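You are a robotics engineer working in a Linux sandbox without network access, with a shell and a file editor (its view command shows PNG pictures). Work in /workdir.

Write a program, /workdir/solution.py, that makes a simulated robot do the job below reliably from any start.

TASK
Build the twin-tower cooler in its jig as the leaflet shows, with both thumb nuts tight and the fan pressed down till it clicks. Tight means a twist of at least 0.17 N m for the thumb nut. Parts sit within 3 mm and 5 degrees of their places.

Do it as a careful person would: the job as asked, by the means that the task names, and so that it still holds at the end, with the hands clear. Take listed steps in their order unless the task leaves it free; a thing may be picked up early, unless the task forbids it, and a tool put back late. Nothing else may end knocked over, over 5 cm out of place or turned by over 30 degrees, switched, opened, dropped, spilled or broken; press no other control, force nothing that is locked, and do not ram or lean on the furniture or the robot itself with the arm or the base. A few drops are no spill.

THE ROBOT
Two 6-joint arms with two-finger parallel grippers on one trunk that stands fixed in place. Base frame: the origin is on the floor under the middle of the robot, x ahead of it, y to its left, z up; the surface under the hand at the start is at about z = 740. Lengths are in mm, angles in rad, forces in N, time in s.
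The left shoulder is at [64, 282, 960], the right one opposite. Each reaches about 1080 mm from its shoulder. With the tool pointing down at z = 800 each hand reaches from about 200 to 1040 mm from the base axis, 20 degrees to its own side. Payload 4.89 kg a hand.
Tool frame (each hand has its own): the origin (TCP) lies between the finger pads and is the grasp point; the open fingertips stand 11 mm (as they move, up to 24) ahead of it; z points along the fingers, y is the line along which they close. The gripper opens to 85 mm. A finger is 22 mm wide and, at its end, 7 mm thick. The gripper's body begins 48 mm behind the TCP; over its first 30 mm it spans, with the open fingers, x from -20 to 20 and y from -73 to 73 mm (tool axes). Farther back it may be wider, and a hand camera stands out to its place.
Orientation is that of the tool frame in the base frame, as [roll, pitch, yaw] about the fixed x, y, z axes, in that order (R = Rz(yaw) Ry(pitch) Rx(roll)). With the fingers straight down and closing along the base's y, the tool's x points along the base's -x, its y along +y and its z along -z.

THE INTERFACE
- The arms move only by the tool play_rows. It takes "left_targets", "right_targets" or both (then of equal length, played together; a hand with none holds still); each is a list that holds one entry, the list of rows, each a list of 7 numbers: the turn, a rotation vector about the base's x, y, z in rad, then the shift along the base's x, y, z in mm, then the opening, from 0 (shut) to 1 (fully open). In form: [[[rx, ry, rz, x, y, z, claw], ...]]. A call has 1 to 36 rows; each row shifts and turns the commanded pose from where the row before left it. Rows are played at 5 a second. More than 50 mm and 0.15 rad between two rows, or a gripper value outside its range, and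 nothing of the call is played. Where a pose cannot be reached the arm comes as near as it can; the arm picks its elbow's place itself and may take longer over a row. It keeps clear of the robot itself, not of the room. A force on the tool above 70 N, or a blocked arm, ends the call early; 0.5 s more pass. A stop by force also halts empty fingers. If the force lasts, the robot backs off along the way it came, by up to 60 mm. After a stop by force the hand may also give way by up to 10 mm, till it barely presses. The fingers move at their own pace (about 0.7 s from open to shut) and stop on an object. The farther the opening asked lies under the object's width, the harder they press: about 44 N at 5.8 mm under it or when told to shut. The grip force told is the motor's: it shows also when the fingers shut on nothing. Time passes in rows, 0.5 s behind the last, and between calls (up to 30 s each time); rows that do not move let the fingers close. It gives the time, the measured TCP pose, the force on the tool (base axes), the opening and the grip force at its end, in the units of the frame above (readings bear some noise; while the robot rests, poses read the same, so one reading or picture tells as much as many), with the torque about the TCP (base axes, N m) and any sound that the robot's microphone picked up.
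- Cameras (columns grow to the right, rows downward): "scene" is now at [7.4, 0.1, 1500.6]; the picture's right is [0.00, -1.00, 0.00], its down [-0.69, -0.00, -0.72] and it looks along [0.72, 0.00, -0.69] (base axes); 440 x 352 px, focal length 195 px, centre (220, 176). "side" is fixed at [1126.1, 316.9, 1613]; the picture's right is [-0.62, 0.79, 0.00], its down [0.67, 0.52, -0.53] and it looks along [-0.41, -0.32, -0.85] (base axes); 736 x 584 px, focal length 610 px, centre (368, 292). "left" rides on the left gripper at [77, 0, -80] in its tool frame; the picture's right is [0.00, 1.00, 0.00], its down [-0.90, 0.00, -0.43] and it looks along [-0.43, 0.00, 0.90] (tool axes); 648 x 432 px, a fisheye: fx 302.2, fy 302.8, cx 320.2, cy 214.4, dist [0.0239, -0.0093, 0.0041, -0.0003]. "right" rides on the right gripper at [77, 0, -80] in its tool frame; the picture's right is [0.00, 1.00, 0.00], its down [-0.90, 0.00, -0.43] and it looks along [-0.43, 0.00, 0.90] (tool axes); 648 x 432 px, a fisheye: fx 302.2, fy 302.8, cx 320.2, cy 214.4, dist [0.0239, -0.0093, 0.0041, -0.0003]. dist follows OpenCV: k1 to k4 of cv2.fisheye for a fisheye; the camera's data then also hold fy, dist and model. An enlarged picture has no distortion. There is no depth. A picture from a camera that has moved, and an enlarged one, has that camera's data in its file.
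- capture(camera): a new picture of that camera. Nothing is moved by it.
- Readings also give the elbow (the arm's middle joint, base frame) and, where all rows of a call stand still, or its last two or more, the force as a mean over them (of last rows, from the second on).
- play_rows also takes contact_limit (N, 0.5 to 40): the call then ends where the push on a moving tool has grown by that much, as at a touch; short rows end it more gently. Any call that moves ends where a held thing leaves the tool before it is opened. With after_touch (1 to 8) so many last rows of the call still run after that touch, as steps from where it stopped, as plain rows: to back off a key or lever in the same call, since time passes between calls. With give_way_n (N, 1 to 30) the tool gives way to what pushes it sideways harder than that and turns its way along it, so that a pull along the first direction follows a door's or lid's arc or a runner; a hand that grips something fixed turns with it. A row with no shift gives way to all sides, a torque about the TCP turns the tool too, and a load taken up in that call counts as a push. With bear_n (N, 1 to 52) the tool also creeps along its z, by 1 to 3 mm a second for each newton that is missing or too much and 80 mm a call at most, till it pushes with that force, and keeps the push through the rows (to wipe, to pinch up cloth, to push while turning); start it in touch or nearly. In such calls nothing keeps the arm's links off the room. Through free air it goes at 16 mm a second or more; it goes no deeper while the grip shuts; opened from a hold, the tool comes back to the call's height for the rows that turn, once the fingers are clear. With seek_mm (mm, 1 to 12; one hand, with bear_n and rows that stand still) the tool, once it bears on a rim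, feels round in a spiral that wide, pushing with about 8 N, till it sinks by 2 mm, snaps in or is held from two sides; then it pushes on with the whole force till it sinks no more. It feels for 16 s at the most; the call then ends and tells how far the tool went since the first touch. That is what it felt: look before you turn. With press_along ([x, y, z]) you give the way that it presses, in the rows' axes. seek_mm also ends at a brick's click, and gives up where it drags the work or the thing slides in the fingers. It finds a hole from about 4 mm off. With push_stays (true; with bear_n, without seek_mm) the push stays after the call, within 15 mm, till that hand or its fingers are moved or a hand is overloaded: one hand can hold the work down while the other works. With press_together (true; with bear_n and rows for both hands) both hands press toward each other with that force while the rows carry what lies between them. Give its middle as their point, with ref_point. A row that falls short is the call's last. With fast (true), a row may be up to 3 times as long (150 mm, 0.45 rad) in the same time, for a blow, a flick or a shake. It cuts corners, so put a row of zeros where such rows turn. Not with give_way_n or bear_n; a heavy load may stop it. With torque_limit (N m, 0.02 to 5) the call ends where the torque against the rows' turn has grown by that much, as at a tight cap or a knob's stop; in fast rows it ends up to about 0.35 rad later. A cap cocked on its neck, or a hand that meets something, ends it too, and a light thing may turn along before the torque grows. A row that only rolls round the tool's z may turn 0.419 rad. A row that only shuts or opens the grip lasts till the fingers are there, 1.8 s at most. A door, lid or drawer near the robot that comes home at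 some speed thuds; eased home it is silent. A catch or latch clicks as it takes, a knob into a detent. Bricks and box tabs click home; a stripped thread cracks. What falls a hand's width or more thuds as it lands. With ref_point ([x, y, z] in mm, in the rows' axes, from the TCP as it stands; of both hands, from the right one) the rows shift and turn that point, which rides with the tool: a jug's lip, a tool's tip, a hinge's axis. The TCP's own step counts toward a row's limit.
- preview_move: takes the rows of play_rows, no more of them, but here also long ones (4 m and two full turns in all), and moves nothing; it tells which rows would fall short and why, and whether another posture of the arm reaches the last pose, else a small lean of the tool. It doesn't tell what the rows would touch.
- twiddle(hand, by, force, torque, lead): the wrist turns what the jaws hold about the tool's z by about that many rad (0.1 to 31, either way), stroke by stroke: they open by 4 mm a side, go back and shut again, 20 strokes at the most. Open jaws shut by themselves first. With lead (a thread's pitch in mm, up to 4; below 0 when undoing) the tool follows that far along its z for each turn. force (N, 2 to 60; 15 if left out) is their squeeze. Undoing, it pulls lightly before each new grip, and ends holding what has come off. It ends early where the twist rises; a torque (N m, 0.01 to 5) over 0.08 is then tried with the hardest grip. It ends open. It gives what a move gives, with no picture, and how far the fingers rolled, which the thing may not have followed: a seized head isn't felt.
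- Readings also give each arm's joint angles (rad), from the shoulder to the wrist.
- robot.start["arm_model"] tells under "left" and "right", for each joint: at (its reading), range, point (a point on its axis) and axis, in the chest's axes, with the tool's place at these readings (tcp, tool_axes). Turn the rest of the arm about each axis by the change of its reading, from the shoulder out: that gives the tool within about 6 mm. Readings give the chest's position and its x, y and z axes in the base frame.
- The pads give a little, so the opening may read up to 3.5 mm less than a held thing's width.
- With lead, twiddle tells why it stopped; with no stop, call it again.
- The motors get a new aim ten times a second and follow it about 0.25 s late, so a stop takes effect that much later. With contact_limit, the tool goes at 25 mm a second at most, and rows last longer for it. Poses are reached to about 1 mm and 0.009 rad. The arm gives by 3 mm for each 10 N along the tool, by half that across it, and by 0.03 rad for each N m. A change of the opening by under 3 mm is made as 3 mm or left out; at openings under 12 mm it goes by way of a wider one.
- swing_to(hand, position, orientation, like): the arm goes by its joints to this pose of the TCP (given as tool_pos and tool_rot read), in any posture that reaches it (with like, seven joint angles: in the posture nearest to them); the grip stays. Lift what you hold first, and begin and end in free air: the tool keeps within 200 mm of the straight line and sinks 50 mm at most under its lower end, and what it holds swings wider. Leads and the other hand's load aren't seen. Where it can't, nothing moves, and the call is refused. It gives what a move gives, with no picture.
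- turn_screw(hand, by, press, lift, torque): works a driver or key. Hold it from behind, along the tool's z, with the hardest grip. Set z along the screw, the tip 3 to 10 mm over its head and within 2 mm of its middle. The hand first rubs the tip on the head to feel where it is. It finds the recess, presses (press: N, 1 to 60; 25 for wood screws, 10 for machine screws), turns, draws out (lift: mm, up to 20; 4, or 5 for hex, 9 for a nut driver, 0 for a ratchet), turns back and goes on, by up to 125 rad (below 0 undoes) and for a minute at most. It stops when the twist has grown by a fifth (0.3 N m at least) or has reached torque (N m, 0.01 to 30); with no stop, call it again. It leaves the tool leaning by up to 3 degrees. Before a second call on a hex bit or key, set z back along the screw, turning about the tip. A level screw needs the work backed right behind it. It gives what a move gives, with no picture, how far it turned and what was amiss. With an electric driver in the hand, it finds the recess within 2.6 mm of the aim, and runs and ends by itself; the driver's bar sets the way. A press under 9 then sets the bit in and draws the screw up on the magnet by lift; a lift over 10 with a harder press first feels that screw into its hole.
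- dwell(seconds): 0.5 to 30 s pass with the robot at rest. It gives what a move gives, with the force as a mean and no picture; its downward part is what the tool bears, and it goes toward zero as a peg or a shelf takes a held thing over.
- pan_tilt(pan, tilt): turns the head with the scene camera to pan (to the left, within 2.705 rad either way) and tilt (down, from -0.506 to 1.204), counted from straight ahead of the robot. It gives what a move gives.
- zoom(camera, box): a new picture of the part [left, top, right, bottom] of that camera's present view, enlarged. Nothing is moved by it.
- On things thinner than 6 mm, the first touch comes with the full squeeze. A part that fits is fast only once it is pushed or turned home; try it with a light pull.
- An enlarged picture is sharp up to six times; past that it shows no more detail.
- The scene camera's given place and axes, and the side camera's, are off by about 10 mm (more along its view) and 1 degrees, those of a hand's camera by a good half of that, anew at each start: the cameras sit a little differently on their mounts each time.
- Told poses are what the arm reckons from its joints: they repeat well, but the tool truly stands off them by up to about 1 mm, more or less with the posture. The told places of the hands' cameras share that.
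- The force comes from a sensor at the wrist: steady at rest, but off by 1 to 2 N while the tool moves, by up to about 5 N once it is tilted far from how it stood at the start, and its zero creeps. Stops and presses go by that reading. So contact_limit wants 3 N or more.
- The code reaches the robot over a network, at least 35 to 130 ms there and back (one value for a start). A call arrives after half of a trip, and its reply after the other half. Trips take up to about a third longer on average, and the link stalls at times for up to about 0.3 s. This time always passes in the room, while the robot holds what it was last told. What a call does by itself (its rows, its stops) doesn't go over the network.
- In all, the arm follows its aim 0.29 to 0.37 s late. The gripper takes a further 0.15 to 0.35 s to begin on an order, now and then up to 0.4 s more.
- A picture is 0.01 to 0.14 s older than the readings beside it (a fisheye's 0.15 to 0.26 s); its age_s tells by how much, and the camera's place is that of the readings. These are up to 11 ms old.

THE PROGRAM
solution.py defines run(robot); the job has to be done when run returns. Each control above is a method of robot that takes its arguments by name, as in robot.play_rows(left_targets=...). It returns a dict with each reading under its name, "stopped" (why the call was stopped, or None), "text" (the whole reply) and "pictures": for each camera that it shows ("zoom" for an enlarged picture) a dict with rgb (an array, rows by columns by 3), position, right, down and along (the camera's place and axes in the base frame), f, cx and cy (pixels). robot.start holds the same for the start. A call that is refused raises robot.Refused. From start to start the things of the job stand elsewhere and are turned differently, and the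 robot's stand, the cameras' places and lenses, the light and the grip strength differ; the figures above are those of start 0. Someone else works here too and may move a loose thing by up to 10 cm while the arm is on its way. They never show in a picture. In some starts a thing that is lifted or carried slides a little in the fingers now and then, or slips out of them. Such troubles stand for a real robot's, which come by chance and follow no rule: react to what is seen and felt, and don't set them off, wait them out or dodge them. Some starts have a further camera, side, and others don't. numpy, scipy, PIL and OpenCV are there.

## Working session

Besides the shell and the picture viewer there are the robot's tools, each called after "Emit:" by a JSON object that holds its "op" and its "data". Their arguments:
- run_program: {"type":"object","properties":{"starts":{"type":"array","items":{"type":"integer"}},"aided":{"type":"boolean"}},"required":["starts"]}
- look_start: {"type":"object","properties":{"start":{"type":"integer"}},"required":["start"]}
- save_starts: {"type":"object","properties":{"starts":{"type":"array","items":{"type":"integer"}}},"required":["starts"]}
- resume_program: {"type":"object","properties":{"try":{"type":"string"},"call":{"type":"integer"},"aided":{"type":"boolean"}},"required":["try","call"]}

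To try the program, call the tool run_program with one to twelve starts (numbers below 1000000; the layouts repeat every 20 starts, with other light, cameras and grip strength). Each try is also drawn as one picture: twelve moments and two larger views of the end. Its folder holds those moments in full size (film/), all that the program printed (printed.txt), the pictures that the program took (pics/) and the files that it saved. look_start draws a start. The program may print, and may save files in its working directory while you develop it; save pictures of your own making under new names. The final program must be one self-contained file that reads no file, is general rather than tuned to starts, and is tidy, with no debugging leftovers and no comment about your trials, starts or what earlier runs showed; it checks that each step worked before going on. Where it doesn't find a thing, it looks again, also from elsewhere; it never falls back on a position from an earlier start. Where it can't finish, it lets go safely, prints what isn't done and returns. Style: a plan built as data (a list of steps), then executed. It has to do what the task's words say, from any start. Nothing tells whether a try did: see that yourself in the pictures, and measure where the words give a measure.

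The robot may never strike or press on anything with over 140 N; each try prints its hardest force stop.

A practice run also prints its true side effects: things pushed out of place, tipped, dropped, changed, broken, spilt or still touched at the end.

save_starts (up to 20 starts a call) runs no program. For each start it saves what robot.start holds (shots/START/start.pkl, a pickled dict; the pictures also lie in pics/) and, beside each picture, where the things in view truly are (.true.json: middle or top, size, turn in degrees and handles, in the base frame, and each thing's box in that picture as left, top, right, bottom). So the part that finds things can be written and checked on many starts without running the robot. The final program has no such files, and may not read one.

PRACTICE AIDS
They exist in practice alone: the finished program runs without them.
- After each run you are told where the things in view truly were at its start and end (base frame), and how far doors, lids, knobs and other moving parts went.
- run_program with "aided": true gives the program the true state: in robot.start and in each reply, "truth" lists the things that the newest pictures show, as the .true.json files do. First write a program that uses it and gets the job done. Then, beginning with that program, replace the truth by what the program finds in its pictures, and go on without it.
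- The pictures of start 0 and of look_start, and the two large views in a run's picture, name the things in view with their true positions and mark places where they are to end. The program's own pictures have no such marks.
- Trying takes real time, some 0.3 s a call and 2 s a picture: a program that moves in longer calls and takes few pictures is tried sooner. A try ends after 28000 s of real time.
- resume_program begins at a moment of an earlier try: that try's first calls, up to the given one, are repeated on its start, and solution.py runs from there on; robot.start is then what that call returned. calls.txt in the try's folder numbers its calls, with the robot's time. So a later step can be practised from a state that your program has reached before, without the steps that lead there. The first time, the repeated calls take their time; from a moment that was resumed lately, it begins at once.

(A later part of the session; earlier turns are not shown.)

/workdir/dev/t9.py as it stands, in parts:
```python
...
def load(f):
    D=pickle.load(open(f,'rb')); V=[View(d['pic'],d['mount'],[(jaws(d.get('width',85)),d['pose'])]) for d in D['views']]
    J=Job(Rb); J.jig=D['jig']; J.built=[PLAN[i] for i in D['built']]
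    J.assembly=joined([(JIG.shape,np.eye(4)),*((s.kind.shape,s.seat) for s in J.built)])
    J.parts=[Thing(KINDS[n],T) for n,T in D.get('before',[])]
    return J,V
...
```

View /workdir/m.png

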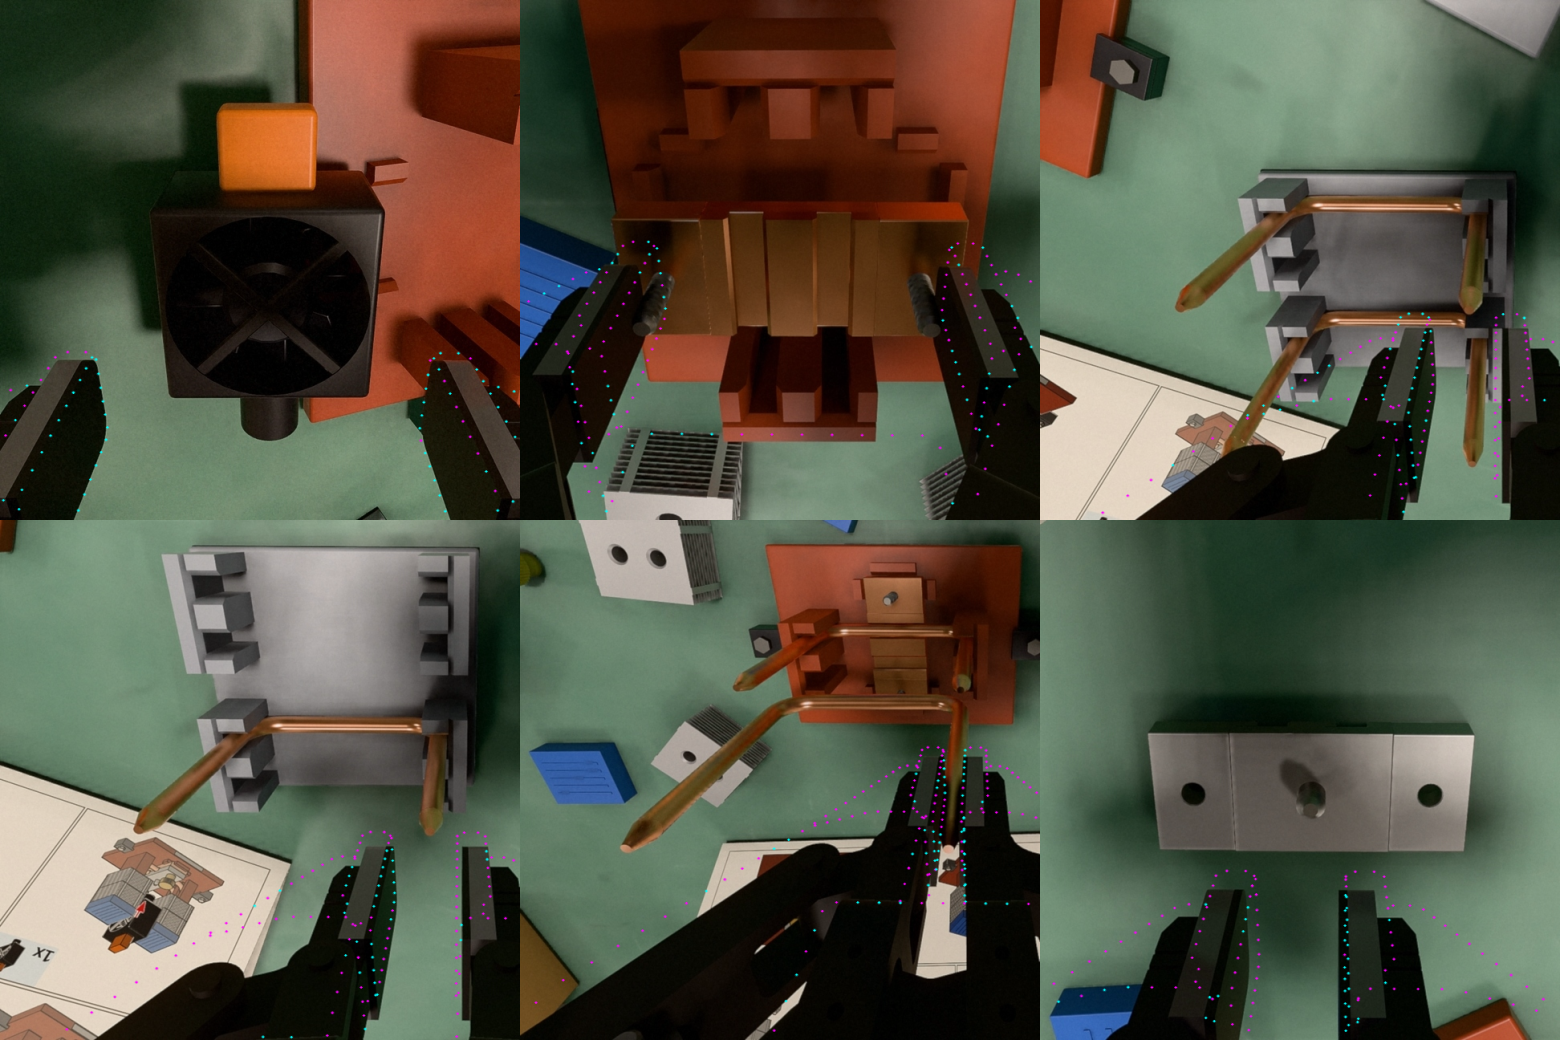

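```bash
cd /workdir && python - <<'E'
import pickle,glob,numpy as np
np.set_printoptions(precision=1,suppress=True,linewidth=170)
for f in sorted(glob.glob('runs/01[678]*/cal.pkl')):
    c=pickle.load(open(f,'rb')); print(f[5:17],*c['offsets'],*[m[:3,3] for m in c['mounts']],c['jig'][:3,3])
E
python - <<'E'
import pickle,numpy as np,json,glob
from scipy.spatial.transform import Rotation as R
np.set_printoptions(precision=1,suppress=True,linewidth=170)
for s in (0,1,2,13,36):
    d=pickle.load(open(f'/workdir/shots/{s}/start.pkl','rb'))
    for h in('left','right'):
        Rm=R.from_euler('xyz',d[h+'_tool_rot']).as_matrix(); p=d['pictures'][h]
        print(s,h,Rm.T@(np.array(p['position'])-d[h+'_tool_pos']),p['f'],end=' | ')
    print()
print(d.keys()); print(d['text'][:900])
E
```

```text
016_start121 [ 0.1  0.6 -0. ] [ 0.8  0.8 -0. ] [ 0.7  3.8 -3.6] [ 4.4 -4.6 11.7] [679.1 149.8 740. ]
016_start127 [-0.5 -0.2 -0.3] [-0.9  0.2  0.1] [ 6.6 -3.7  7. ] [  6.1  -0.5 -12.2] [630.4 100.6 740. ]
017_start121 [ 0.1  0.6 -0. ] [ 0.8  0.8 -0. ] [ 0.5  3.7 -3.5] [ 4.7 -4.5 11.8] [679.1 149.8 740. ]
017_start122 [-0.3  0.2 -0. ] [-0.2  1.   0.1] [ 3.6 -0.6  6.3] [ 1.7 -1.5  9.7] [680.8 150.7 740. ]
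017_start125 [ 0.2 -0.1 -0.4] [-0.2 -1.3 -0.2] [ 6.6 -2.1  2.1] [-0.6 -0.6  4.5] [780.  150.7 740. ]
017_start127 [-0.5 -0.2 -0.3] [-0.9  0.2  0.1] [ 6.4 -3.1  7.2] [  6.7  -1.7 -12.4] [630.2 100.6 740. ]
018_start130 [ 0.1  0.4 -0.5] [ 0.8 -0.2 -0.1] [-0.5 -1.4  3.5] [-1.3 -2.1  8.9] [679.1  99.2 740. ]
018_start131 [-0.7  0.  -0.1] [-0.6  0.8  0.4] [-2.1 -7.3  0.6] [ 1.8 -0.5  2.6] [680.9  49.9 740. ]
018_start132 [-0.6  0.  -0. ] [-0.6  0.9 -0.2] [ 5.2  2.4 -2.9] [ 4.7 -0.1 -2.3] [630.6  -0.7 740. ]
018_start133 [-3.5  0.3  6.4] [-0.6  1.1  0.1] [  7.6   2.1 -21.1] [2.  0.5 4.1] [680.6 -50.5 740. ]
018_start134 [ 0.   0.2 -0.4] [ 1.   0.3 -0. ] [-3.7 -7.4 -4.9] [-2.  -2.4  8.1] [679.9  49.8 740. ]
018_start135 [-0.4 -0.3 -0.1] [-1.   0.6  0.2] [ 3.5 -3.2  2.2] [3.2 0.6 1. ] [730.3 100.  740. ]
018_start136 [-0.4  0.1 -0. ] [-0.5  0.7  0.1] [-0.6 -5.1 -3.6] [2.7 1.2 4.4] [830.2   0.1 740. ]
018_start137 [ 0.5  0.2 -0.1] [ 0.7 -0.2  0.1] [ 2.6  0.  -3.6] [  0.7   4.5 -12. ] [680.   49.5 740. ]
018_start138 [ 0.4  0.1 -0.4] [ 0.6 -1.  -0.2] [-2.2 -2.7  1.1] [ 0.2 -2.   2.7] [729.2  99.8 740. ]
018_start139 [ 0.4  0.1 -0. ] [ 0.7 -0.7  0.2] [-3.   1.9  2.6] [-1.7 -3.8  8. ] [679.9 150.1 740. ]
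018_start140 [ 0.  -0.4 -0.2] [-0.7 -0.3 -0.2] [6.5 2.9 6.9] [ 1.2 -0.9 -6.4] [830.1  49.8 740. ]
018_start144 [ 0.1 -0.5 -0.1] [-0.8 -0.9 -0.2] [-3.7 -0.1  1.7] [-1.7  0.3  7. ] [829.5   0.2 740. ]
0 left [ 77.4  -0.  -80.4] 302.2 | 0 right [ 78.    0.3 -79.9] 302.2 | 
1 left [ 77.2   0.4 -80.2] 302.2 | 1 right [ 76.5   1.1 -79.8] 302.2 | 
2 left [ 76.6  -0.3 -80.1] 302.2 | 2 right [ 77.4  -1.1 -79.9] 302.2 | 
13 left [ 76.6   0.  -79.9] 302.2 | 13 right [ 76.5  -1.2 -80. ] 302.2 | 
36 left [ 76.7   0.3 -79.9] 302.2 | 36 right [ 76.3   0.2 -79.9] 302.2 | 
dict_keys(['stopped', 'text', 'time_s', 'left_tool_pos', 'left_tool_rot', 'left_contact_force', 'left_ft_torque', 'left_gripper_width', 'left_grasp_force', 'left_joint angles', 'left_elbow', 'right_tool_pos', 'right_tool_rot', 'right_contact_force', 'right_ft_torque', 'right_gripper_width', 'right_grasp_force', 'right_joint angles', 'right_elbow', 'chest position', 'chest axes', 'head pan, tilt', 'pictures', 'arm_model'])
time_s: 0.0
left_tool_pos: [532.3, 175.3, 1100.8]
left_tool_rot: [3.142, 0.0, -3.141]
left_contact_force: [0.0, 0.0, 0.0]
left_ft_torque: [0.0, 0.0, 0.0]
left_gripper_width: 85.1
left_grasp_force: 0.0
left_joint angles: [0.223, 0.059, 0.0, 1.618, 1.677, 1.571, 0.223]
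left_elbow: [83.0, 408.0, 1383.9]
right_tool_pos: [660.1, -242.8, 1055.6]
right_tool_rot: [-3.141, 0.0, 3.142]
right_contact_force: [0.0, 0.0, 0.0]
right_ft_torque: [0.0, 0.0, 0.0]
right_gripper_width: 85.1
right_grasp_force: 0.0
right_joint angles: [0.072, 0.298, 0.0, 1.449, 1.747, 1.571, 0.072]
right_elbow: [184.0, -404.1, 1366.0]
chest position: [0.1, -0.1, 960.1]
chest axes: [[1.0, -0.0002, 0.0], [0.0002, 1.0, 0.0], [0.0, 0.0, 1.0]]
head pan, tilt: [0.082, 0.639]
```

```bash
cd /workdir && cat mk.sh && wc -l src/*.py && cat src/a_geom.py src/b_models.py
```

```text
#!/bin/sh
cd /workdir; cat src/a_geom.py src/b_models.py src/c_vision.py src/d_search.py src/e_arm.py src/f_plan.py src/g_job.py "$@" > solution.py; python -m py_compile solution.py
  218 src/a_geom.py
  108 src/b_models.py
  182 src/c_vision.py
  199 src/d_search.py
  130 src/e_arm.py
   90 src/f_plan.py
  401 src/g_job.py
 1328 total
import collections
import dataclasses
import functools
import itertools
import operator

import cv2
import numpy as np
from scipy.spatial import ConvexHull
from scipy.spatial.transform import Rotation

# ---------------------------------------------------------------- poses (4 x 4, mm and rad)

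TABLE = 740.0
HANDS = ('left', 'right')
CAMERA_PLACE = np.array([77.0, 0.0, -80.0])
STRETCH = 800.0


def frame(pos=(0, 0, 0), rot=None):
    T = np.eye(4)
    T[:3, 3] = pos
    if rot is not None:
        T[:3, :3] = rot
    return T


def shift(x=0.0, y=0.0, z=0.0):
    return frame((x, y, z))


def turn(x=0.0, y=0.0, z=0.0):
    """The turn by a rotation vector."""
    return frame(rot=cv2.Rodrigues(np.array([x, y, z], float))[0])


def raised(T, by):
    return shift(z=by) @ T


def drawn_back(T, by):
    return T @ shift(z=-by)


def inv(T):
    return frame(-T[:3, :3].T @ T[:3, 3], T[:3, :3].T)


def apply(T, points):
    return np.asarray(points, float) @ T[:3, :3].T + T[:3, 3]


def turn_between(A, B):
    """Rotation vector, in base axes, that takes the orientation of A to that of B."""
    return Rotation.from_matrix(B[:3, :3] @ A[:3, :3].T).as_rotvec()


def angle_between(A, B):
    return np.linalg.norm(turn_between(A, B))


def distance(A, B):
    return np.linalg.norm(A[:3, 3] - B[:3, 3])


def heading(T):
    return np.arctan2(T[1, 0], T[0, 0])


def unit(v):
    return v / np.maximum(np.linalg.norm(v, axis=-1, keepdims=True), 1e-9)


def wrap(angle):
    return (angle + np.pi) % (2 * np.pi) - np.pi


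DOWN = turn(y=np.pi)


# ---------------------------------------------------------------- shapes made of convex solids

class Solid:
    """Convex hull of points, as bounding planes and edges."""

    def __init__(self, points, colour=None):
        self.points, self.colour = np.array(points, float), colour
        hull = ConvexHull(self.points)
        self.planes = np.unique(hull.equations.round(5), axis=0)
        self.low, self.high, self.middle = self.points.min(0), self.points.max(0), self.points.mean(0)
        self.radius = np.linalg.norm(self.points - self.middle, axis=1).max()
        self.edges = []
        for i, corners in enumerate(hull.simplices):
            for k, j in enumerate(hull.neighbors[i]):
                n1, n2 = hull.equations[i, :3], hull.equations[j, :3]
                if i < j and n1 @ n2 < 0.9999:
                    self.edges.append((*self.points[np.delete(corners, k)], n1, n2))

    def depth(self, points):
        """How far points lie outside; below zero inside."""
        return (points @ self.planes[:, :3].T + self.planes[:, 3]).max(-1)

    def entry(self, starts, rays, grow):
        """Share of each ray after which it enters the solid; infinite where it misses."""
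        room = grow - starts @ self.planes[:, :3].T - self.planes[:, 3]
        rate = rays @ self.planes[:, :3].T
        t = room / np.where(np.abs(rate) < 1e-9, 1e-9, rate)
        enter = np.where(rate <= -1e-9, t, 0).max(1).clip(0)
        leave = np.where(rate > -1e-9, t, 1).min(1).clip(None, 1)
        return np.where(enter < leave, enter, np.inf)


def corners(x, y, z):
    return list(itertools.product(*(np.atleast_1d(v) for v in (x, y, z))))


def box(x, y, z, colour=None):
    return Solid(corners(x, y, z), colour)


def circle(middle, radius, axis=(0, 0, 1), sides=20):
    axis = unit(np.array(axis, float))
    u = unit(np.cross(axis, (0, 1, 0) if abs(axis[1]) < 0.9 else (1, 0, 0)))
    a = np.arange(sides)[:, None] * 2 * np.pi / sides
    return np.array(middle) + 1.006 * radius * (np.cos(a) * u + np.sin(a) * np.cross(axis, u))


def rod(x, y, profile, colour=None, sides=20):
    """Upright turned solid; the profile lists (height, radius)."""
    return Solid(np.vstack([circle((x, y, z), r, sides=sides) for z, r in profile]), colour)


def ring(middle, radius, normal=(0, 0, 1)):
    """A circle drawn on a face, such as a hole's rim."""
    points = circle(middle, radius, normal, 20 if radius < 10 else 48)
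    return [line(a, b, normal) for a, b in zip(points, np.roll(points, 1, 0))]


def line(a, b, normal=(0, 0, 1)):
    return tuple(np.array(v, float) for v in (a, b, normal, normal))


def mirrored(solids, x=True, y=True):
    signs = corners([1, -1] if x else 1, [1, -1] if y else 1, 1)
    return [Solid(s.points * sign, s.colour) for s in solids for sign in signs]


class Shape:
    """A thing's solids, with sample points along those of its edges that can show in a picture."""

    def __init__(self, solids, marks=(), spacing=2.5):
        self.solids, self.marks = solids, list(marks)
        self.points = np.vstack([s.points for s in solids])
        self.middle = (self.points.min(0) + self.points.max(0)) / 2
        self.radius = np.linalg.norm(self.points - self.middle, axis=1).max()
        rows = []
        for a, b, n1, n2 in [e for s in solids for e in s.edges] + self.marks:
            length = np.linalg.norm(b - a)
            count = int(np.ceil(length / spacing))
            crease = n1 @ n2 < 0.85 or n1 @ n2 > 0.9999
            rows += [[*(a + (b - a) * (k + 0.5) / count), *unit(b - a), *n1, *n2, crease, length / count / spacing]
                     for k in range(count)]
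        rows = np.array(rows)
        at, n1, n2 = rows[:, 0:3], rows[:, 6:9], rows[:, 9:12]
        dot = (n1 * n2).sum(1, keepdims=True)
        past1, past2 = unit(n2 - dot * n1), unit(n1 - dot * n2)
        flush1 = self.inside(at + 0.3 * past1 - 0.05 * n1) & ~self.inside(at + 0.3 * past1 + 0.05 * n1)
        flush2 = self.inside(at + 0.3 * past2 - 0.05 * n2) & ~self.inside(at + 0.3 * past2 + 0.05 * n2)
        seam = (flush1 | flush2) & (dot[:, 0] < 0.9999)
        rows = rows[~seam]
        self.at, self.along, self.n1, self.n2 = np.split(rows[:, :12], 4, axis=1)
        self.crease, self.weight = rows[:, 12] > 0, rows[:, 13]

    def depth(self, points):
        return np.min([s.depth(points) for s in self.solids], axis=0)

    def inside(self, points):
        return self.depth(points) < 0

    def entries(self, starts, rays, grow=0.0):
        """For each solid and ray, the share of the ray after which it enters."""
        out = np.full((len(self.solids), len(starts)), np.inf)
        for i, solid in enumerate(self.solids):
            near = np.linalg.norm(np.cross(solid.middle - starts, unit(rays)), axis=1) < solid.radius + 2 * abs(grow)
            if near.any():
                out[i, near] = solid.entry(starts[near], rays[near], grow)
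        return out

    def hides(self, points, eye, grow):
        return np.isfinite(self.entries(points, eye - points, grow)).any(0)

    def gap(self, points, far):
        """Least distance of the points from the shape, or `far` if that is less."""
        points = points[np.linalg.norm(points - self.middle, axis=1) < self.radius + far]
        for solid in self.solids if len(points) else ():
            near = ((points > solid.low - far) & (points < solid.high + far)).all(1)
            if near.any():
                far = min(far, solid.depth(points[near]).min())
            if far < 0:
                break
        return far


def joined(posed):
    """One shape from several, each given with its pose."""
    return Shape([Solid(apply(T, s.points), s.colour) for shape, T in posed for s in shape.solids],
                 [(*apply(T, m[:2]), *np.array(m[2:]) @ T[:3, :3].T) for shape, T in posed for m in shape.marks])


def clearance(shape, T, others, far):
    """Least gap between a posed shape and other posed shapes, or `far` if that is less."""
    for other, U in others:
        if far >= 0 and np.linalg.norm(apply(T, shape.middle) - apply(U, other.middle)) < shape.radius + other.radius + far:
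            far = other.gap(apply(inv(U) @ T, shape.at), far)
            far = shape.gap(apply(inv(T) @ U, other.at), far) if far >= 0 else far
    return far


# ---------------------------------------------------------------- the things; origin under their middle

def slotted_posts(y, foot, top, colour):
    """Two facing posts, each a back wall and three teeth, that guide the legs of two pipes."""
    across = (y - 23, y + 23)
    solids = [Solid(corners((50.8, 59.1), across, (foot, top - 3)) + corners((53.1, 59.1), across, top), colour)]
    for low, high in ((-23, -15.4), (-6.6, 6.6), (15.4, 23)):
        narrow = (y + low + 1.8 * (low > -23), y + high - 1.8 * (high < 23))
        solids.append(Solid(corners((39, 50.8), (y + low, y + high), (foot, top - 3)) + corners((39, 50.8), narrow, top), colour))
    return mirrored(solids, y=False)


def grooved_plate(floor, grooved, ridge, colour):
    """Plate of the base or the clamp, with two grooves from height `grooved` to `ridge`."""
    return [box((-18, 18), (-44, 44), (floor, grooved), colour),
            *(box((-18, 18), y, (grooved, ridge), colour) for y in ((-44, -16), (-6, 6), (16, 44)))]


def pin(foot, colour):
    return rod(0, 0, [(foot, 4), (foot + 7, 4), (foot + 10, 2.1)], colour)


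def bent_tube(path, radius, colour):
    """Mitred tube along a path in the x-z plane."""
    path = np.array(path, float)
    ways = unit(np.diff(path, axis=0))
    a = np.arange(16)[:, None] * np.pi / 8
    hoops = [at + 1.01 * radius * (np.cos(a) * np.cross(u + v, (0, 1, 0)) / (1 + u @ v) + np.sin(a) * (0, 1, 0))
             for at, u, v in zip(path, [ways[0], *ways], [*ways, ways[-1]])]
    return [Solid(np.vstack(pair), colour) for pair in zip(hoops, hoops[1:])]


class Kind:
    """A sort of thing.

    `pinches` lists (point, closing axis, width), `turns` tells how many yaws look alike, and `downs`
    lists the directions in the thing that can point down when it lies on a level surface.
    """

    def __init__(self, name, shape, pinches=(), turns=2, downs=((0, 0, -1),)):
        self.name, self.shape, self.pinches = name, shape, pinches
        self.alike = [turn(z=2 * np.pi * k / turns) for k in range(turns)]
        self.colours = sorted({s.colour for s in shape.solids} - {None})
        self.rests = [self.levelled(frame(rot=Rotation.align_vectors([(0, 0, -1)], [down])[0].as_matrix())) for down in downs]

    def levelled(self, T, level=0.0):
        """The pose, moved up or down till the thing's lowest point is at that level."""
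        return shift(z=level - apply(T, self.shape.points)[:, 2].min()) @ T

    def lies_level(self, T):
        return any(T[2, :3] @ rest[2, :3] > 0.99999 for rest in self.rests)


X, Y, Z = np.eye(3)
JIG = Kind('jig', Shape([
    box((-79.8, 79.8), (-61.9, 61.9), (0, 10), 'red'), *slotted_posts(0, 10, 54, 'red'),
    *mirrored([Solid(corners((18.6, 26), (30, 42), (10, 12.8)) + corners((20.9, 26), (30, 42), 16), 'red')]),
    *mirrored([Solid(corners((-14, 14), (44.6, 52), (10, 12.8)) + corners((-14, 14), (46.9, 52), 16), 'red')], x=False),
    *mirrored([box((76.5, 100), (-9.8, 9.8), (0, 13.6))], y=False)]))
BASE = Kind('grooved base', Shape([
    *grooved_plate(0, 5.5, 10, 'copper'), *mirrored([rod(0, 33, [(10, 3), (28.2, 3), (29, 2.2)])], x=False)]),
    [((0, 0, 20), Y, 72), ((0, 0, 5), X, 36)], downs=[-Z, X, (19, 0, 15)])
PIPE = Kind('heat pipe', Shape([
    *bent_tube([(-46, 0, 98.6), (-46, 0, 12.7), (-37.3, 0, 4), (37.3, 0, 4), (46, 0, 12.7), (46, 0, 98.6)], 4, 'copper'),
    *mirrored([rod(46, 0, [(98.6, 4), (108, 1.8)], 'copper', 16)], y=False)]),
    [((x, 0, 82), X, 8) for x in (-46, 46)], downs=[Y])
CLAMP = Kind('clamp block', Shape(
    [*grooved_plate(10, 3, 0, 'pale'), pin(10, 'pale')], ring((0, 33, 10), 3.4) + ring((0, -33, 10), 3.4)),
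    [((0, 0, 14), Y, 8), ((0, 0, 14), X, 8), ((0, 0, 5), X, 36)], downs=[-Z, X, (10, 0, 16)])
NUT = Kind('thumb nut', Shape([rod(0, 0, [(0, 7.5), (12, 7.5)], 'brass'), rod(0, 0, [(12, 11.8), (22, 11.8)], 'brass', 32)]),
           [((0, 0, 17), turn(z=a)[:3, 1], 23.6) for a in np.arange(6) * np.pi / 6], 24, [-Z, X, Z])
PACK = Kind('fin pack', Shape(
    [box((-25, 25), (-27.6, 27.6), (0, 30), 'fins')], ring((0, 11, 30), 5.7) + ring((0, -11, 30), 5.7)),
    [((0, 0, 18), Y, 56), ((0, 0, 18), X, 50)], downs=[-Z, X, Y])
COVER = Kind('tower cover', Shape([box((-25, 25), (-28, 28), (0, 14), 'blue')]),
             [((0, 0, 8), Y, 56), ((0, 0, 8), X, 50)], downs=[-Z, X, Y])
FAN = Kind('fan', Shape(
    [box((-18.8, 18.8), (-29.7, 29.7), (24.3, 83.7), 'black'), rod(0, 0, [(0, 10), (24.3, 10)], 'black'),
     box((-6.6, 6.6), (-12.6, 12.6), (83.7, 105.6), 'orange')], ring((18.9, 0, 54), 27.7, X) + ring((-18.9, 0, 54), 27.7, -X)),
    [((0, 0, 95), Y, 26), ((0, 0, 54), Y, 60)], downs=[X, -Z, Y])
HOLDER = Kind('pipe holder', Shape([
    box((-64, 64), (-58, 58), (0, 8), 'pale'), *slotted_posts(33, 8, 40, 'pale'), *slotted_posts(-33, 8, 40, 'pale')]))
REST = Kind('fan rest', Shape([box((-36, 36), (-36, 36), (0, 16), 'pale'), pin(16, 'pale')]), turns=4)
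LEAFLET = Kind('leaflet', Shape([Solid(corners((-210, 210), (-96.5, 96.5), 0) + corners((-210, 210), 38.5, 265), 'print')], spacing=6), turns=1)


def fingertip(width):
    """How far the fingertips stand ahead of the TCP at an opening."""
    return np.sqrt(57.15 ** 2 - (width / 2 - 5.3) ** 2) - 32.5


@functools.lru_cache(None)
def jaws(width):
    """The fingers and the palm at an opening, in the tool frame."""
    y, tip, pivot = width / 2, fingertip(width), -64 - 0.26 * width
    knuckle = corners((-13.5, 13.5), (y + 5, y + 31), tip - 45)
    finger = [box((-11, 11), (y, y + 7.5), (tip - 37.5, tip)),
              Solid(corners((-7, 7), (y + 7.5, y + 14), tip - 6) + knuckle),
              Solid(knuckle + corners((-19.5, 19.5), (y + 1, y + 14), tip - 46) + corners((-19.5, 19.5), (8, 20), -85)
                    + corners((-13.5, 13.5), 63 + 0.05 * width, (pivot - 6, pivot + 6)))]
    return Shape([*mirrored(finger, x=False), box((-20, 20), (-20, 20), (-101, -48))], spacing=4)


WRIST = Shape([box((-20, 20), (-42, 42), (-110, -80)), box((-56, -37), (-16, 16), (-120, -82)), box((38, 98), (-14, 14), (-118, -82)),
               rod(0, 0, [(-101, 38), (-190, 42)], sides=8)], spacing=6)
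JIG_ROOM = Shape([box((-80, 80), (-68, 68), (0, 150))], spacing=6)
```

```bash
cd /workdir && cat src/c_vision.py src/d_search.py
```

```text
# ---------------------------------------------------------------- pictures and edge fitting

first, second = operator.itemgetter(0), operator.itemgetter(1)


def camera_pose(picture):
    axes = np.column_stack([picture[k] for k in ('right', 'down', 'along')])
    return frame(picture['position'], Rotation.from_matrix(axes).as_matrix())


def project(lens, pose, points):
    q = apply(inv(pose), points)
    xy = q[..., :2] / np.maximum(q[..., 2:], 1e-3)
    if lens.get('model') == 'fisheye':
        r = np.maximum(np.linalg.norm(xy, axis=-1, keepdims=True), 1e-9)
        a = np.arctan(r)
        xy = xy / r * a * np.polyval([*np.array(lens['dist'])[::-1], 1], a * a)
    return xy * [lens['f'], lens.get('fy', lens['f'])] + [lens['cx'] - 0.5, lens['cy'] - 0.5]


class View:
    """A picture with its camera. `told` is the camera's pose as given, `mount` the correction found for it."""

    def __init__(self, picture, mount, blockers=()):
        self.picture, self.mount, self.blockers = picture, mount, list(blockers)
        self.told = camera_pose(picture)
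        rgb = cv2.GaussianBlur(np.asarray(picture['rgb'], np.float32), (0, 0), 0.7)
        r, g, b = np.moveaxis(np.log(rgb + 25), 2, 0)
        self.features = np.dstack([(r + 2 * g + b) / 4, 1.2 * (r - g), 0.8 * (b - g)])
        self.size = np.array(rgb.shape[1::-1])

    @property
    def pose(self):
        return self.told @ self.mount

    def halved(self):
        lens = {key: self.picture[key] / 2 for key in ('f', 'cx', 'cy')}
        rgb = cv2.resize(np.asarray(self.picture['rgb']), None, fx=0.5, fy=0.5, interpolation=cv2.INTER_AREA)
        return View({**self.picture, **lens, 'rgb': rgb}, self.mount, self.blockers)

    def project(self, points):
        return project(self.picture, self.pose, points)

    def contains(self, uv, margin=3):
        return ((uv > margin) & (uv < self.size - 1 - margin)).all(-1)

    def clear(self, points, others=()):
        """Which points lie in the picture with nothing known in front of them."""
        ok = self.contains(self.project(points))
        for shape, T in [*self.blockers, *others]:
            back = inv(T)
            ok[ok] = ~shape.hides(apply(back, points[ok]), apply(back, self.pose[:3, 3]), 0.8)
        return ok


def sample(image, uv):
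    uv = uv.astype(np.float32)
    return cv2.remap(image, uv[..., 0], uv[..., 1], cv2.INTER_LINEAR, borderMode=cv2.BORDER_REPLICATE)


class Edges:
    """The edges of a posed shape that one view should show, and the steps in the picture across each."""

    def __init__(self, shape, T, view, reach, others=()):
        eye = apply(inv(T), view.pose[:3, 3])
        sight = unit(eye - shape.at)
        front1, front2 = (shape.n1 * sight).sum(1) > 0, (shape.n2 * sight).sum(1) > 0
        shown = np.where(shape.crease, front1 | front2, front1 ^ front2)
        shown[shown] = ~shape.hides(shape.at[shown], eye, -0.12)
        shown[shown] = apply(T, shape.at[shown])[:, 2] > TABLE - 3
        self.whole = shape.weight[shown].sum()
        shown[shown] = view.clear(apply(T, shape.at[shown]), others)
        self.view, self.index = view, np.flatnonzero(shown)
        self.local = shape.at[shown]
        if not len(self.local):
            return
        points = apply(T, self.local)
        self.uv = view.project(points)
        rate = np.stack([(view.project(points + 0.1 * e) - self.uv) / 0.1 for e in np.eye(3)], -1)
        along = np.einsum('nij,nj->ni', rate, shape.along[shown] @ T[:3, :3].T)
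        self.across = unit(along[:, ::-1] * [1, -1])
        self.slope = np.einsum('ni,nij->nj', self.across, rate)
        self.scale = np.median(np.linalg.norm(self.slope, axis=1))
        self.weight = shape.weight[shown] * np.minimum(1, 1.3 * np.linalg.norm(along, axis=1) / self.scale)
        self.span = int(np.ceil(reach * self.scale)) + 3
        offsets = np.arange(-self.span - 1, self.span + 2)
        grid = self.uv[:, None] + offsets[None, :, None] * self.across[:, None]
        stride = np.clip(0.5 * self.scale, 0.8, 1.5)
        profile = np.mean([sample(view.features, grid + k * stride * unit(along)[:, None]) for k in (-2, -1, 0, 1, 2)], 0)
        self.steps = np.linalg.norm(profile[:, 2:] - profile[:, :-2], axis=2)
        low, mid, high = self.steps[:, :-2], self.steps[:, 1:-1], self.steps[:, 2:]
        place = offsets[2:-2] + 0.5 * (low - high) / np.minimum(low - 2 * mid + high, -1e-6)
        strength = np.where((mid > low) & (mid >= high), mid ** 2 / (mid ** 2 + 0.1 ** 2), 0)
        best = np.argsort(-strength, 1)[:, :6]
        self.places = np.take_along_axis(place, best, 1)
        self.strengths = np.take_along_axis(strength, best, 1)

    def match(self, T, blur):
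        """Miss (px) of each edge point from the steps near it, and how much that is to be trusted."""
        moved = ((self.view.project(apply(T, self.local)) - self.uv) * self.across).sum(1)
        misses = self.places - moved[:, None]
        sigma = np.hypot(blur * self.scale, 0.7)
        likely = self.strengths * np.exp(-0.5 * (misses / sigma) ** 2)
        total = likely.sum(1) + 1e-9
        return (likely * misses).sum(1) / total, total / (total + 0.15)

    def jacobian(self, T, pivot):
        points = apply(T, self.local)
        return np.hstack([self.slope, np.cross(points - pivot, self.slope)])


def nudged(T, step, pivot):
    return shift(*(pivot + step[:3])) @ turn(*step[3:]) @ shift(*-pivot) @ T


def fit(shape, T, views, free, reach=3.0, others=(), mount_free=None):
    """Pose at which the shape's edges best meet the pictures, with the share of them that is borne out.

    The columns of `free` are the motions allowed (shift and turn in base axes), each as large as it is
    unsure. With `mount_free` the camera's correction, which the views share, is found along with it.
    """
    free = np.diag(free) if np.ndim(free) == 1 else free
    mount_free = np.zeros(6) if mount_free is None else np.asarray(mount_free)
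    n = free.shape[1]
    gone = np.zeros(n + 6)
    sets = []
    for blur in (reach / 2, reach / 4, min(reach / 8, 0.3)):
        sets = [e for e in (Edges(shape, T, v, max(2.5 * blur, 1.0), others) for v in views) if len(e.local)]
        for sharpness in (1, 1, 0.8, 0.8, 0.6, 0.6):
            pivot = apply(T, shape.middle)
            lhs, rhs = np.eye(n + 6), -gone
            for e in sets:
                miss, trust = e.match(T, blur * sharpness)
                camera = e.view.pose
                by_camera = -e.jacobian(T, camera[:3, 3]) @ np.kron(np.eye(2), camera[:3, :3])
                J = np.hstack([e.jacobian(T, pivot) @ free, by_camera * mount_free])
                w = trust * e.weight / 4
                lhs, rhs = lhs + (J.T * w) @ J, rhs + (J.T * w) @ miss
            step = np.linalg.solve(lhs, rhs)
            gone += step
            T = nudged(T, free @ step[:n], pivot)
            if mount_free.any():
                change = step[n:] * mount_free
                views[0].mount[:] = views[0].mount @ shift(*change[:3]) @ turn(*change[3:])
    seen = sum(e.weight.sum() for e in sets)
    if seen < 0.15 * sum(e.whole for e in sets) + 3:
        return T, 0.0
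    return T, sum((e.match(T, 0.2)[1] * e.weight).sum() for e in sets) / seen


def scan(shape, T, view, span, about, others):
    """Of the poses within a span of T, in the axes of the pose `about`, a few whose edges meet the strongest steps."""
    edges = Edges(shape, T, view, 0, others)
    if not len(edges.local):
        return []
    lever = np.linalg.norm(apply(T, edges.local) - about[:3, 3], axis=1).mean()
    pitch = 1.25 / np.repeat([1, lever], 3)
    grid = np.array(list(itertools.product(*(np.arange(-n, n + 1) for n in np.round(span / pitch)))))
    moves = np.tile(np.eye(4), (len(grid), 1, 1))
    moves[:, :3, 3], moves[:, :3, :3] = (grid * pitch)[:, :3], Rotation.from_rotvec((grid * pitch)[:, 3:]).as_matrix()
    poses = about @ moves @ inv(about) @ T
    some = slice(None, None, 1 + len(edges.local) // 200)
    uv = view.project(edges.local[some] @ poses[:, :3, :3].transpose(0, 2, 1) + poses[:, None, :3, 3])
    soft, across = cv2.GaussianBlur(view.features, (0, 0), 0.45 * edges.scale), 0.7 * edges.scale * edges.across[some]
    steps = ((sample(soft, uv + across) - sample(soft, uv - across)) ** 2).sum(2)
    scores, found = steps / (steps + 0.12 ** 2) @ edges.weight[some], []
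    for _ in range(5):
        found.append(poses[scores.argmax()])
        scores[np.abs(grid - grid[scores.argmax()]).max(1) < 2] = 0
    return found


def locate(shape, T, view, slack, span, others=(), about=None):
    """Pose of a thing expected at T, and how well it is seen: within the slack, unless one within the span suits clearly better."""
    about = shift(*apply(T, shape.middle)) if about is None else about
    axes, span = np.kron(np.eye(2), about[:3, :3]), np.array(span, float)
    near, quality = fit(shape, T, [view], axes * slack, 2, others)
    fits = [fit(shape, U, [view], axes * np.maximum(slack, span / 6), 1.6, others) for U in scan(shape, T, view, span, about, others)]
    far, better = max(fits, key=second, default=(T, 0))
    return (far, better) if better > quality + 0.07 else (near, quality)


# ---------------------------------------------------------------- finding things by colour and outline

CHROMA = {'green': [(-0.35, -0.08), (0, 0), (0.12, 0.04)], 'pale': [(0.22, 0.11), (0.28, 0.07)],
          'blue': [(-0.65, 0.53), (-0.1, 0.43), (0.15, 0.27)], 'copper': [(0.38, 0.05), (0.65, -0.12), (0.8, -0.35)],
          'brass': [(0.3, -0.05), (0.45, -0.2), (0.5, -0.8), (0.27, -0.4)], 'red': [(0.55, 0.05), (0.9, -0.05), (1.25, -0.45)],
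          'orange': [(0.6, -0.3), (0.8, -0.65), (1.1, -0.9)]}
CELL = 2.5
FLAT = np.array([6, 6, 0.3, 0, 0, 0.1])
SNUG = np.array([2, 2, 1, 0.04, 0.04, 0.03])
LOOSE = np.array([6, 6, 8, 0.15, 0.15, 0.1])
MAT = np.dstack(np.meshgrid(np.arange(300, 1220, CELL), np.arange(-600, 600, CELL), indexing='ij'))


@functools.lru_cache(None)
def chroma_tables():
    """For each colour, how well each chroma (against the mat's, from -2 to 2) suits it."""
    grid = np.dstack(np.mgrid[-2:2:0.02, -2:2:0.02])
    away = {colour: np.min([np.linalg.norm(grid - p, axis=2) for a, b in zip(path, path[1:]) for p in np.linspace(a, b, 15)], 0)
            for colour, path in CHROMA.items()}
    nearest = np.min(list(away.values()), 0)
    slack = 0.02 + 0.2 * np.minimum(away['green'], away['pale'])
    return {colour: np.exp(-((d - nearest) / slack) ** 2).astype(np.float32) for colour, d in away.items()}


def likeness(view):
    """For each colour, how well each pixel suits it."""
    light, red, blue = np.moveaxis(view.features, 2, 0)
    mat = (red < -0.12) & (blue < 0.06) & (light > 4.5)
    bright, *tint = np.median(view.features[mat], 0) if mat.sum() > 200 else (5.1, -0.24, -0.1)
    i, j = (np.clip((c - t + 2) / 0.02 + 0.5, 0, 199).astype(int) for c, t in zip((red, blue), tint))
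    like = {colour: table[i, j] for colour, table in chroma_tables().items()}
    for shiny in ('copper', 'brass'):
        like[shiny] = np.maximum(like[shiny], 0.5 * like['pale'] * (light > 5.45))
    like['black'] = np.maximum(like['pale'] * np.clip((bright - 0.2 - light) / 0.25, 0, 1), light < 3.8)
    like['pale'] = like['pale'] * (light > 4.0)
    like['fins'] = np.maximum(like['pale'], like['black'])
    like['print'] = 1 - like['green']
    like['mat'] = like['green'] * (red < tint[0] + 0.11)
    return like


def silhouettes(view, posed, grow=0):
    """For each colour, the pixels that the solids of that colour cover."""
    masks = {}
    for shape, T in posed:
        for solid in shape.solids:
            mask = masks.setdefault(solid.colour, np.zeros(view.size[::-1], np.uint8))
            outline = cv2.convexHull(view.project(apply(T, solid.points)).clip(-2e4, 2e4).round().astype(np.int32))
            cv2.fillConvexPoly(mask, outline, 1)
    return {colour: cv2.dilate(mask, np.ones((2 * grow + 1,) * 2)) for colour, mask in masks.items()}


@functools.lru_cache(None)
def stencil(kind, rest):
    """The lower part of a resting thing from above: its height, its pose, and weights for each colour and its rim."""
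    T = kind.rests[rest]
    middle = apply(T, kind.shape.middle)[:2]
    reach = int(kind.shape.radius / CELL) + 4
    cells = np.dstack(np.mgrid[-reach:reach + 1, -reach:reach + 1]) * CELL + middle
    starts = apply(inv(T), np.c_[cells.reshape(-1, 2), np.full(cells.size // 2, 300)])
    entries = kind.shape.entries(starts, np.tile(-300 * T[2, :3], (len(starts), 1)))
    tops = 300 * (1 - entries.min(0).reshape(cells.shape[:2]))
    colours = np.array([str(s.colour) for s in kind.shape.solids])[entries.argmin(0).reshape(tops.shape)]
    covered = np.isfinite(tops)
    low = covered & (tops < tops[covered].min() + 45)
    masks = {c: (low & (colours == c)).astype(np.float32) for c in kind.colours if (low & (colours == c)).any()}
    total = sum(np.sqrt(mask.sum()) for mask in masks.values())
    rim = cv2.dilate(low.astype(np.float32), np.ones((7, 7))) * ~covered
    return np.median(tops[low]), shift(*-middle) @ T, {c: m / np.sqrt(m.sum()) / total for c, m in masks.items()}, rim / rim.sum()


def correlate(image, weights, yaw):
    spin = cv2.getRotationMatrix2D((len(weights) // 2,) * 2, float(yaw), 1)
    return cv2.filter2D(image, -1, cv2.warpAffine(weights, spin, weights.shape), borderType=cv2.BORDER_CONSTANT)


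class Search:
    """Looks for things on the mat, in those parts of some views that the known things leave unexplained."""

    def __init__(self, views, known=()):
        self.sharp, self.views, self.known = views, [view.halved() for view in views], []
        self.like = [likeness(view) for view in self.views]
        self.open = [1 - silhouettes(view, view.blockers, 2)[None].astype(np.float32) for view in self.views]
        self.taken = [np.zeros_like(free) for free in self.open]
        self.mat = np.zeros(MAT.shape[:2], np.uint8)
        patches = cv2.findContours(self.bare('mat'), cv2.RETR_EXTERNAL, cv2.CHAIN_APPROX_SIMPLE)[0]
        if patches:
            cv2.fillConvexPoly(self.mat, cv2.convexHull(max(patches, key=cv2.contourArea)), 1)
        for shape, T in known:
            self.explain(shape, T)

    def explain(self, shape, T):
        """Take a thing as known: its pixels count as mat from now on."""
        self.known.append((shape, T))
        for view, like, before in zip(self.views, self.like, self.taken):
            masks = silhouettes(view, [(shape, T)], 2)
            taken = np.max([mask if colour in (None, 'print') else mask * like[colour] for colour, mask in masks.items()], 0)
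            like.update({c: np.float32(np.maximum(image, taken) if c == 'green' else image * (1 - taken)) for c, image in like.items()})
            np.maximum(before, taken, out=before)

    def bare(self, colour='green'):
        """The cells of the table that show the mat or a known thing."""
        green = self.from_above([colour], 0)[0][colour] > 0.6
        return cv2.morphologyEx(green.astype(np.uint8), cv2.MORPH_OPEN, np.ones((5, 5)))

    def from_above(self, colours, height):
        """How well each cell of a level plane suits each colour in the mean, and the mat at best, over all views."""
        points = np.dstack([MAT, np.full(MAT.shape[:2], TABLE + height)])
        totals, count, empty = dict.fromkeys(colours, 0), 0, 0
        for view, like, free in zip(self.views, self.like, self.open):
            uv = view.project(points)
            weight = view.contains(uv) * sample(free, uv)
            totals, count = {c: total + weight * sample(like[c], uv) for c, total in totals.items()}, count + weight
            empty = np.maximum(empty, weight * sample(like['green'], uv))
        return {c: total / np.maximum(count, 1) for c, total in totals.items()}, empty

    def guesses(self, kind, rest, most=12):
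        """Rough poses at which the thing's stencil suits the colours best."""
        height, T, weights, rim = stencil(kind, rest)
        maps, empty = self.from_above(weights, height)
        yaws = np.arange(0, 360 / len(kind.alike) if T[2, 2] > 0.99 else 360, 10)
        if kind is LEAFLET:
            yaws = np.arange(-120, -59, 2.5)
        scores = [sum(correlate(maps[c], w, yaw) for c, w in weights.items()) * (0.15 + 0.85 * correlate(empty, rim, yaw))
                  for yaw in yaws]
        best, which = np.max(scores, 0) * self.mat, np.argmax(scores, 0)
        found = []
        while len(found) < most and best.max() > 0.2:
            cell = np.unravel_index(best.argmax(), best.shape)
            found.append(shift(*MAT[cell], TABLE) @ turn(z=np.radians(yaws[which[cell]])) @ T)
            best[np.linalg.norm(MAT - MAT[cell], axis=2) < max(22, kind.shape.radius / 3)] = 0
        return found

    def showing(self, shape, T):
        return [v for v in self.sharp if v.contains(v.project(apply(T, shape.points))).mean() > 0.3]

    def colour_share(self, shape, T):
        """The share of a posed shape's pixels that have its colours; a part may be hidden, but no colour lacking."""
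        suited, shown, whole, each = 0, 0, 1, 0
        for view, like, free, taken in zip(self.views, self.like, self.open, self.taken):
            masks = {c: mask * free for c, mask in silhouettes(view, [(shape, T)]).items() if c}
            covered = np.max(list(masks.values()), 0)
            suited += np.max([mask * like[c] for c, mask in masks.items()], 0).sum()
            shown, whole = shown + (covered * (1 - taken)).sum(), whole + covered.sum()
            each += np.array([((mask * like[c]).sum(), 0.15 * mask.sum() + 0.1) for c, mask in masks.items()])
        return suited / max(shown, 0.4 * whole) * min(1, *each[:, 0] / each[:, 1])

    def can_lie(self, shape, T):
        """Whether a posed shape is over the mat and rests on it or on known things, without being inside them."""
        points = apply(T, shape.at)
        cell = ((points[:, :2].mean(0) - MAT[0, 0]) / CELL).clip(0, np.array(self.mat.shape) - 1).astype(int)
        gap = np.min([points[:, 2] - TABLE, *(other.depth(apply(inv(U), points)) for other, U in self.near(shape, T, 10))], 0)
        return self.mat[tuple(cell)] and gap.min() < 4 and (gap < -3).mean() < 0.04

    def near(self, shape, T, reach):
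        middle = apply(T, shape.middle)
        return [(s, U) for s, U in self.known if np.linalg.norm(apply(U, s.middle) - middle) < s.radius + shape.radius + reach]

    def refined(self, kind, T, free):
        """How well the edges are borne out, and the pose, after fitting them."""
        views, near = self.showing(kind.shape, T), self.near(kind.shape, T, 100)
        for reach in (np.clip(kind.shape.radius / 4, 9, 20), 6, 3) if kind.shape.radius > 50 or free[3] else (9, 3):
            T, quality = fit(kind.shape, T, views, free, reach, near)
        return quality, T

    def at_hints(self, kind, hints):
        """Fitted poses near given ones."""
        for T in hints:
            if self.colour_share(kind.shape, T) > 0.4:
                yield self.refined(kind, T, FLAT if kind.lies_level(T) else SNUG)

    def at_rest(self, kind, rest=0):
        """Fitted poses in one of a thing's ways of lying on the table."""
        for T in self.guesses(kind, rest):
            if self.colour_share(kind.shape, T) > 0.4:
                spun = [nudged(T, np.r_[0, 0, 0, 0, 0, a], apply(T, kind.shape.middle)) for a in (0, np.pi / 2)]
                quality, T = max((self.refined(kind, U, FLAT) for U in spun[:1 + (kind in (PACK, COVER, HOLDER))]), key=first)
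                leaning = self.refined(kind, raised(T, 8), LOOSE) if kind is FAN else (0, T)
                yield max((quality, T), (leaning[0] - 0.03, leaning[1]), key=first)

    def anyhow(self, kind, hints):
        """Fitted poses of a thing that may lie any way up, and on top of others."""
        level = [found for rest in range(len(kind.rests)) for found in self.at_rest(kind, rest)]
        starts = [raised(T, up) for _, T in level for up in (8, 30)] + [T for T in hints if self.colour_share(kind.shape, T) > 0.4]
        leaning = [(quality - 0.03, T) for quality, T in (self.refined(kind, T, LOOSE) for T in starts)]
        return [(quality, T) for quality, T in level + leaning if self.can_lie(kind.shape, T)]

    def accept(self, kind, candidates, count, least):
        """The best poses of up to so many things of a kind, which then count as known."""
        pool, found = [(quality, T) for quality, T in (candidates if count else ()) if quality > least], []
        while pool and len(found) < count:
            score, T = max(((quality * self.colour_share(kind.shape, T), T) for quality, T in pool), key=first)
            if score < least:
                break
            found.append(T)
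            self.explain(kind.shape, T)
        return found
```

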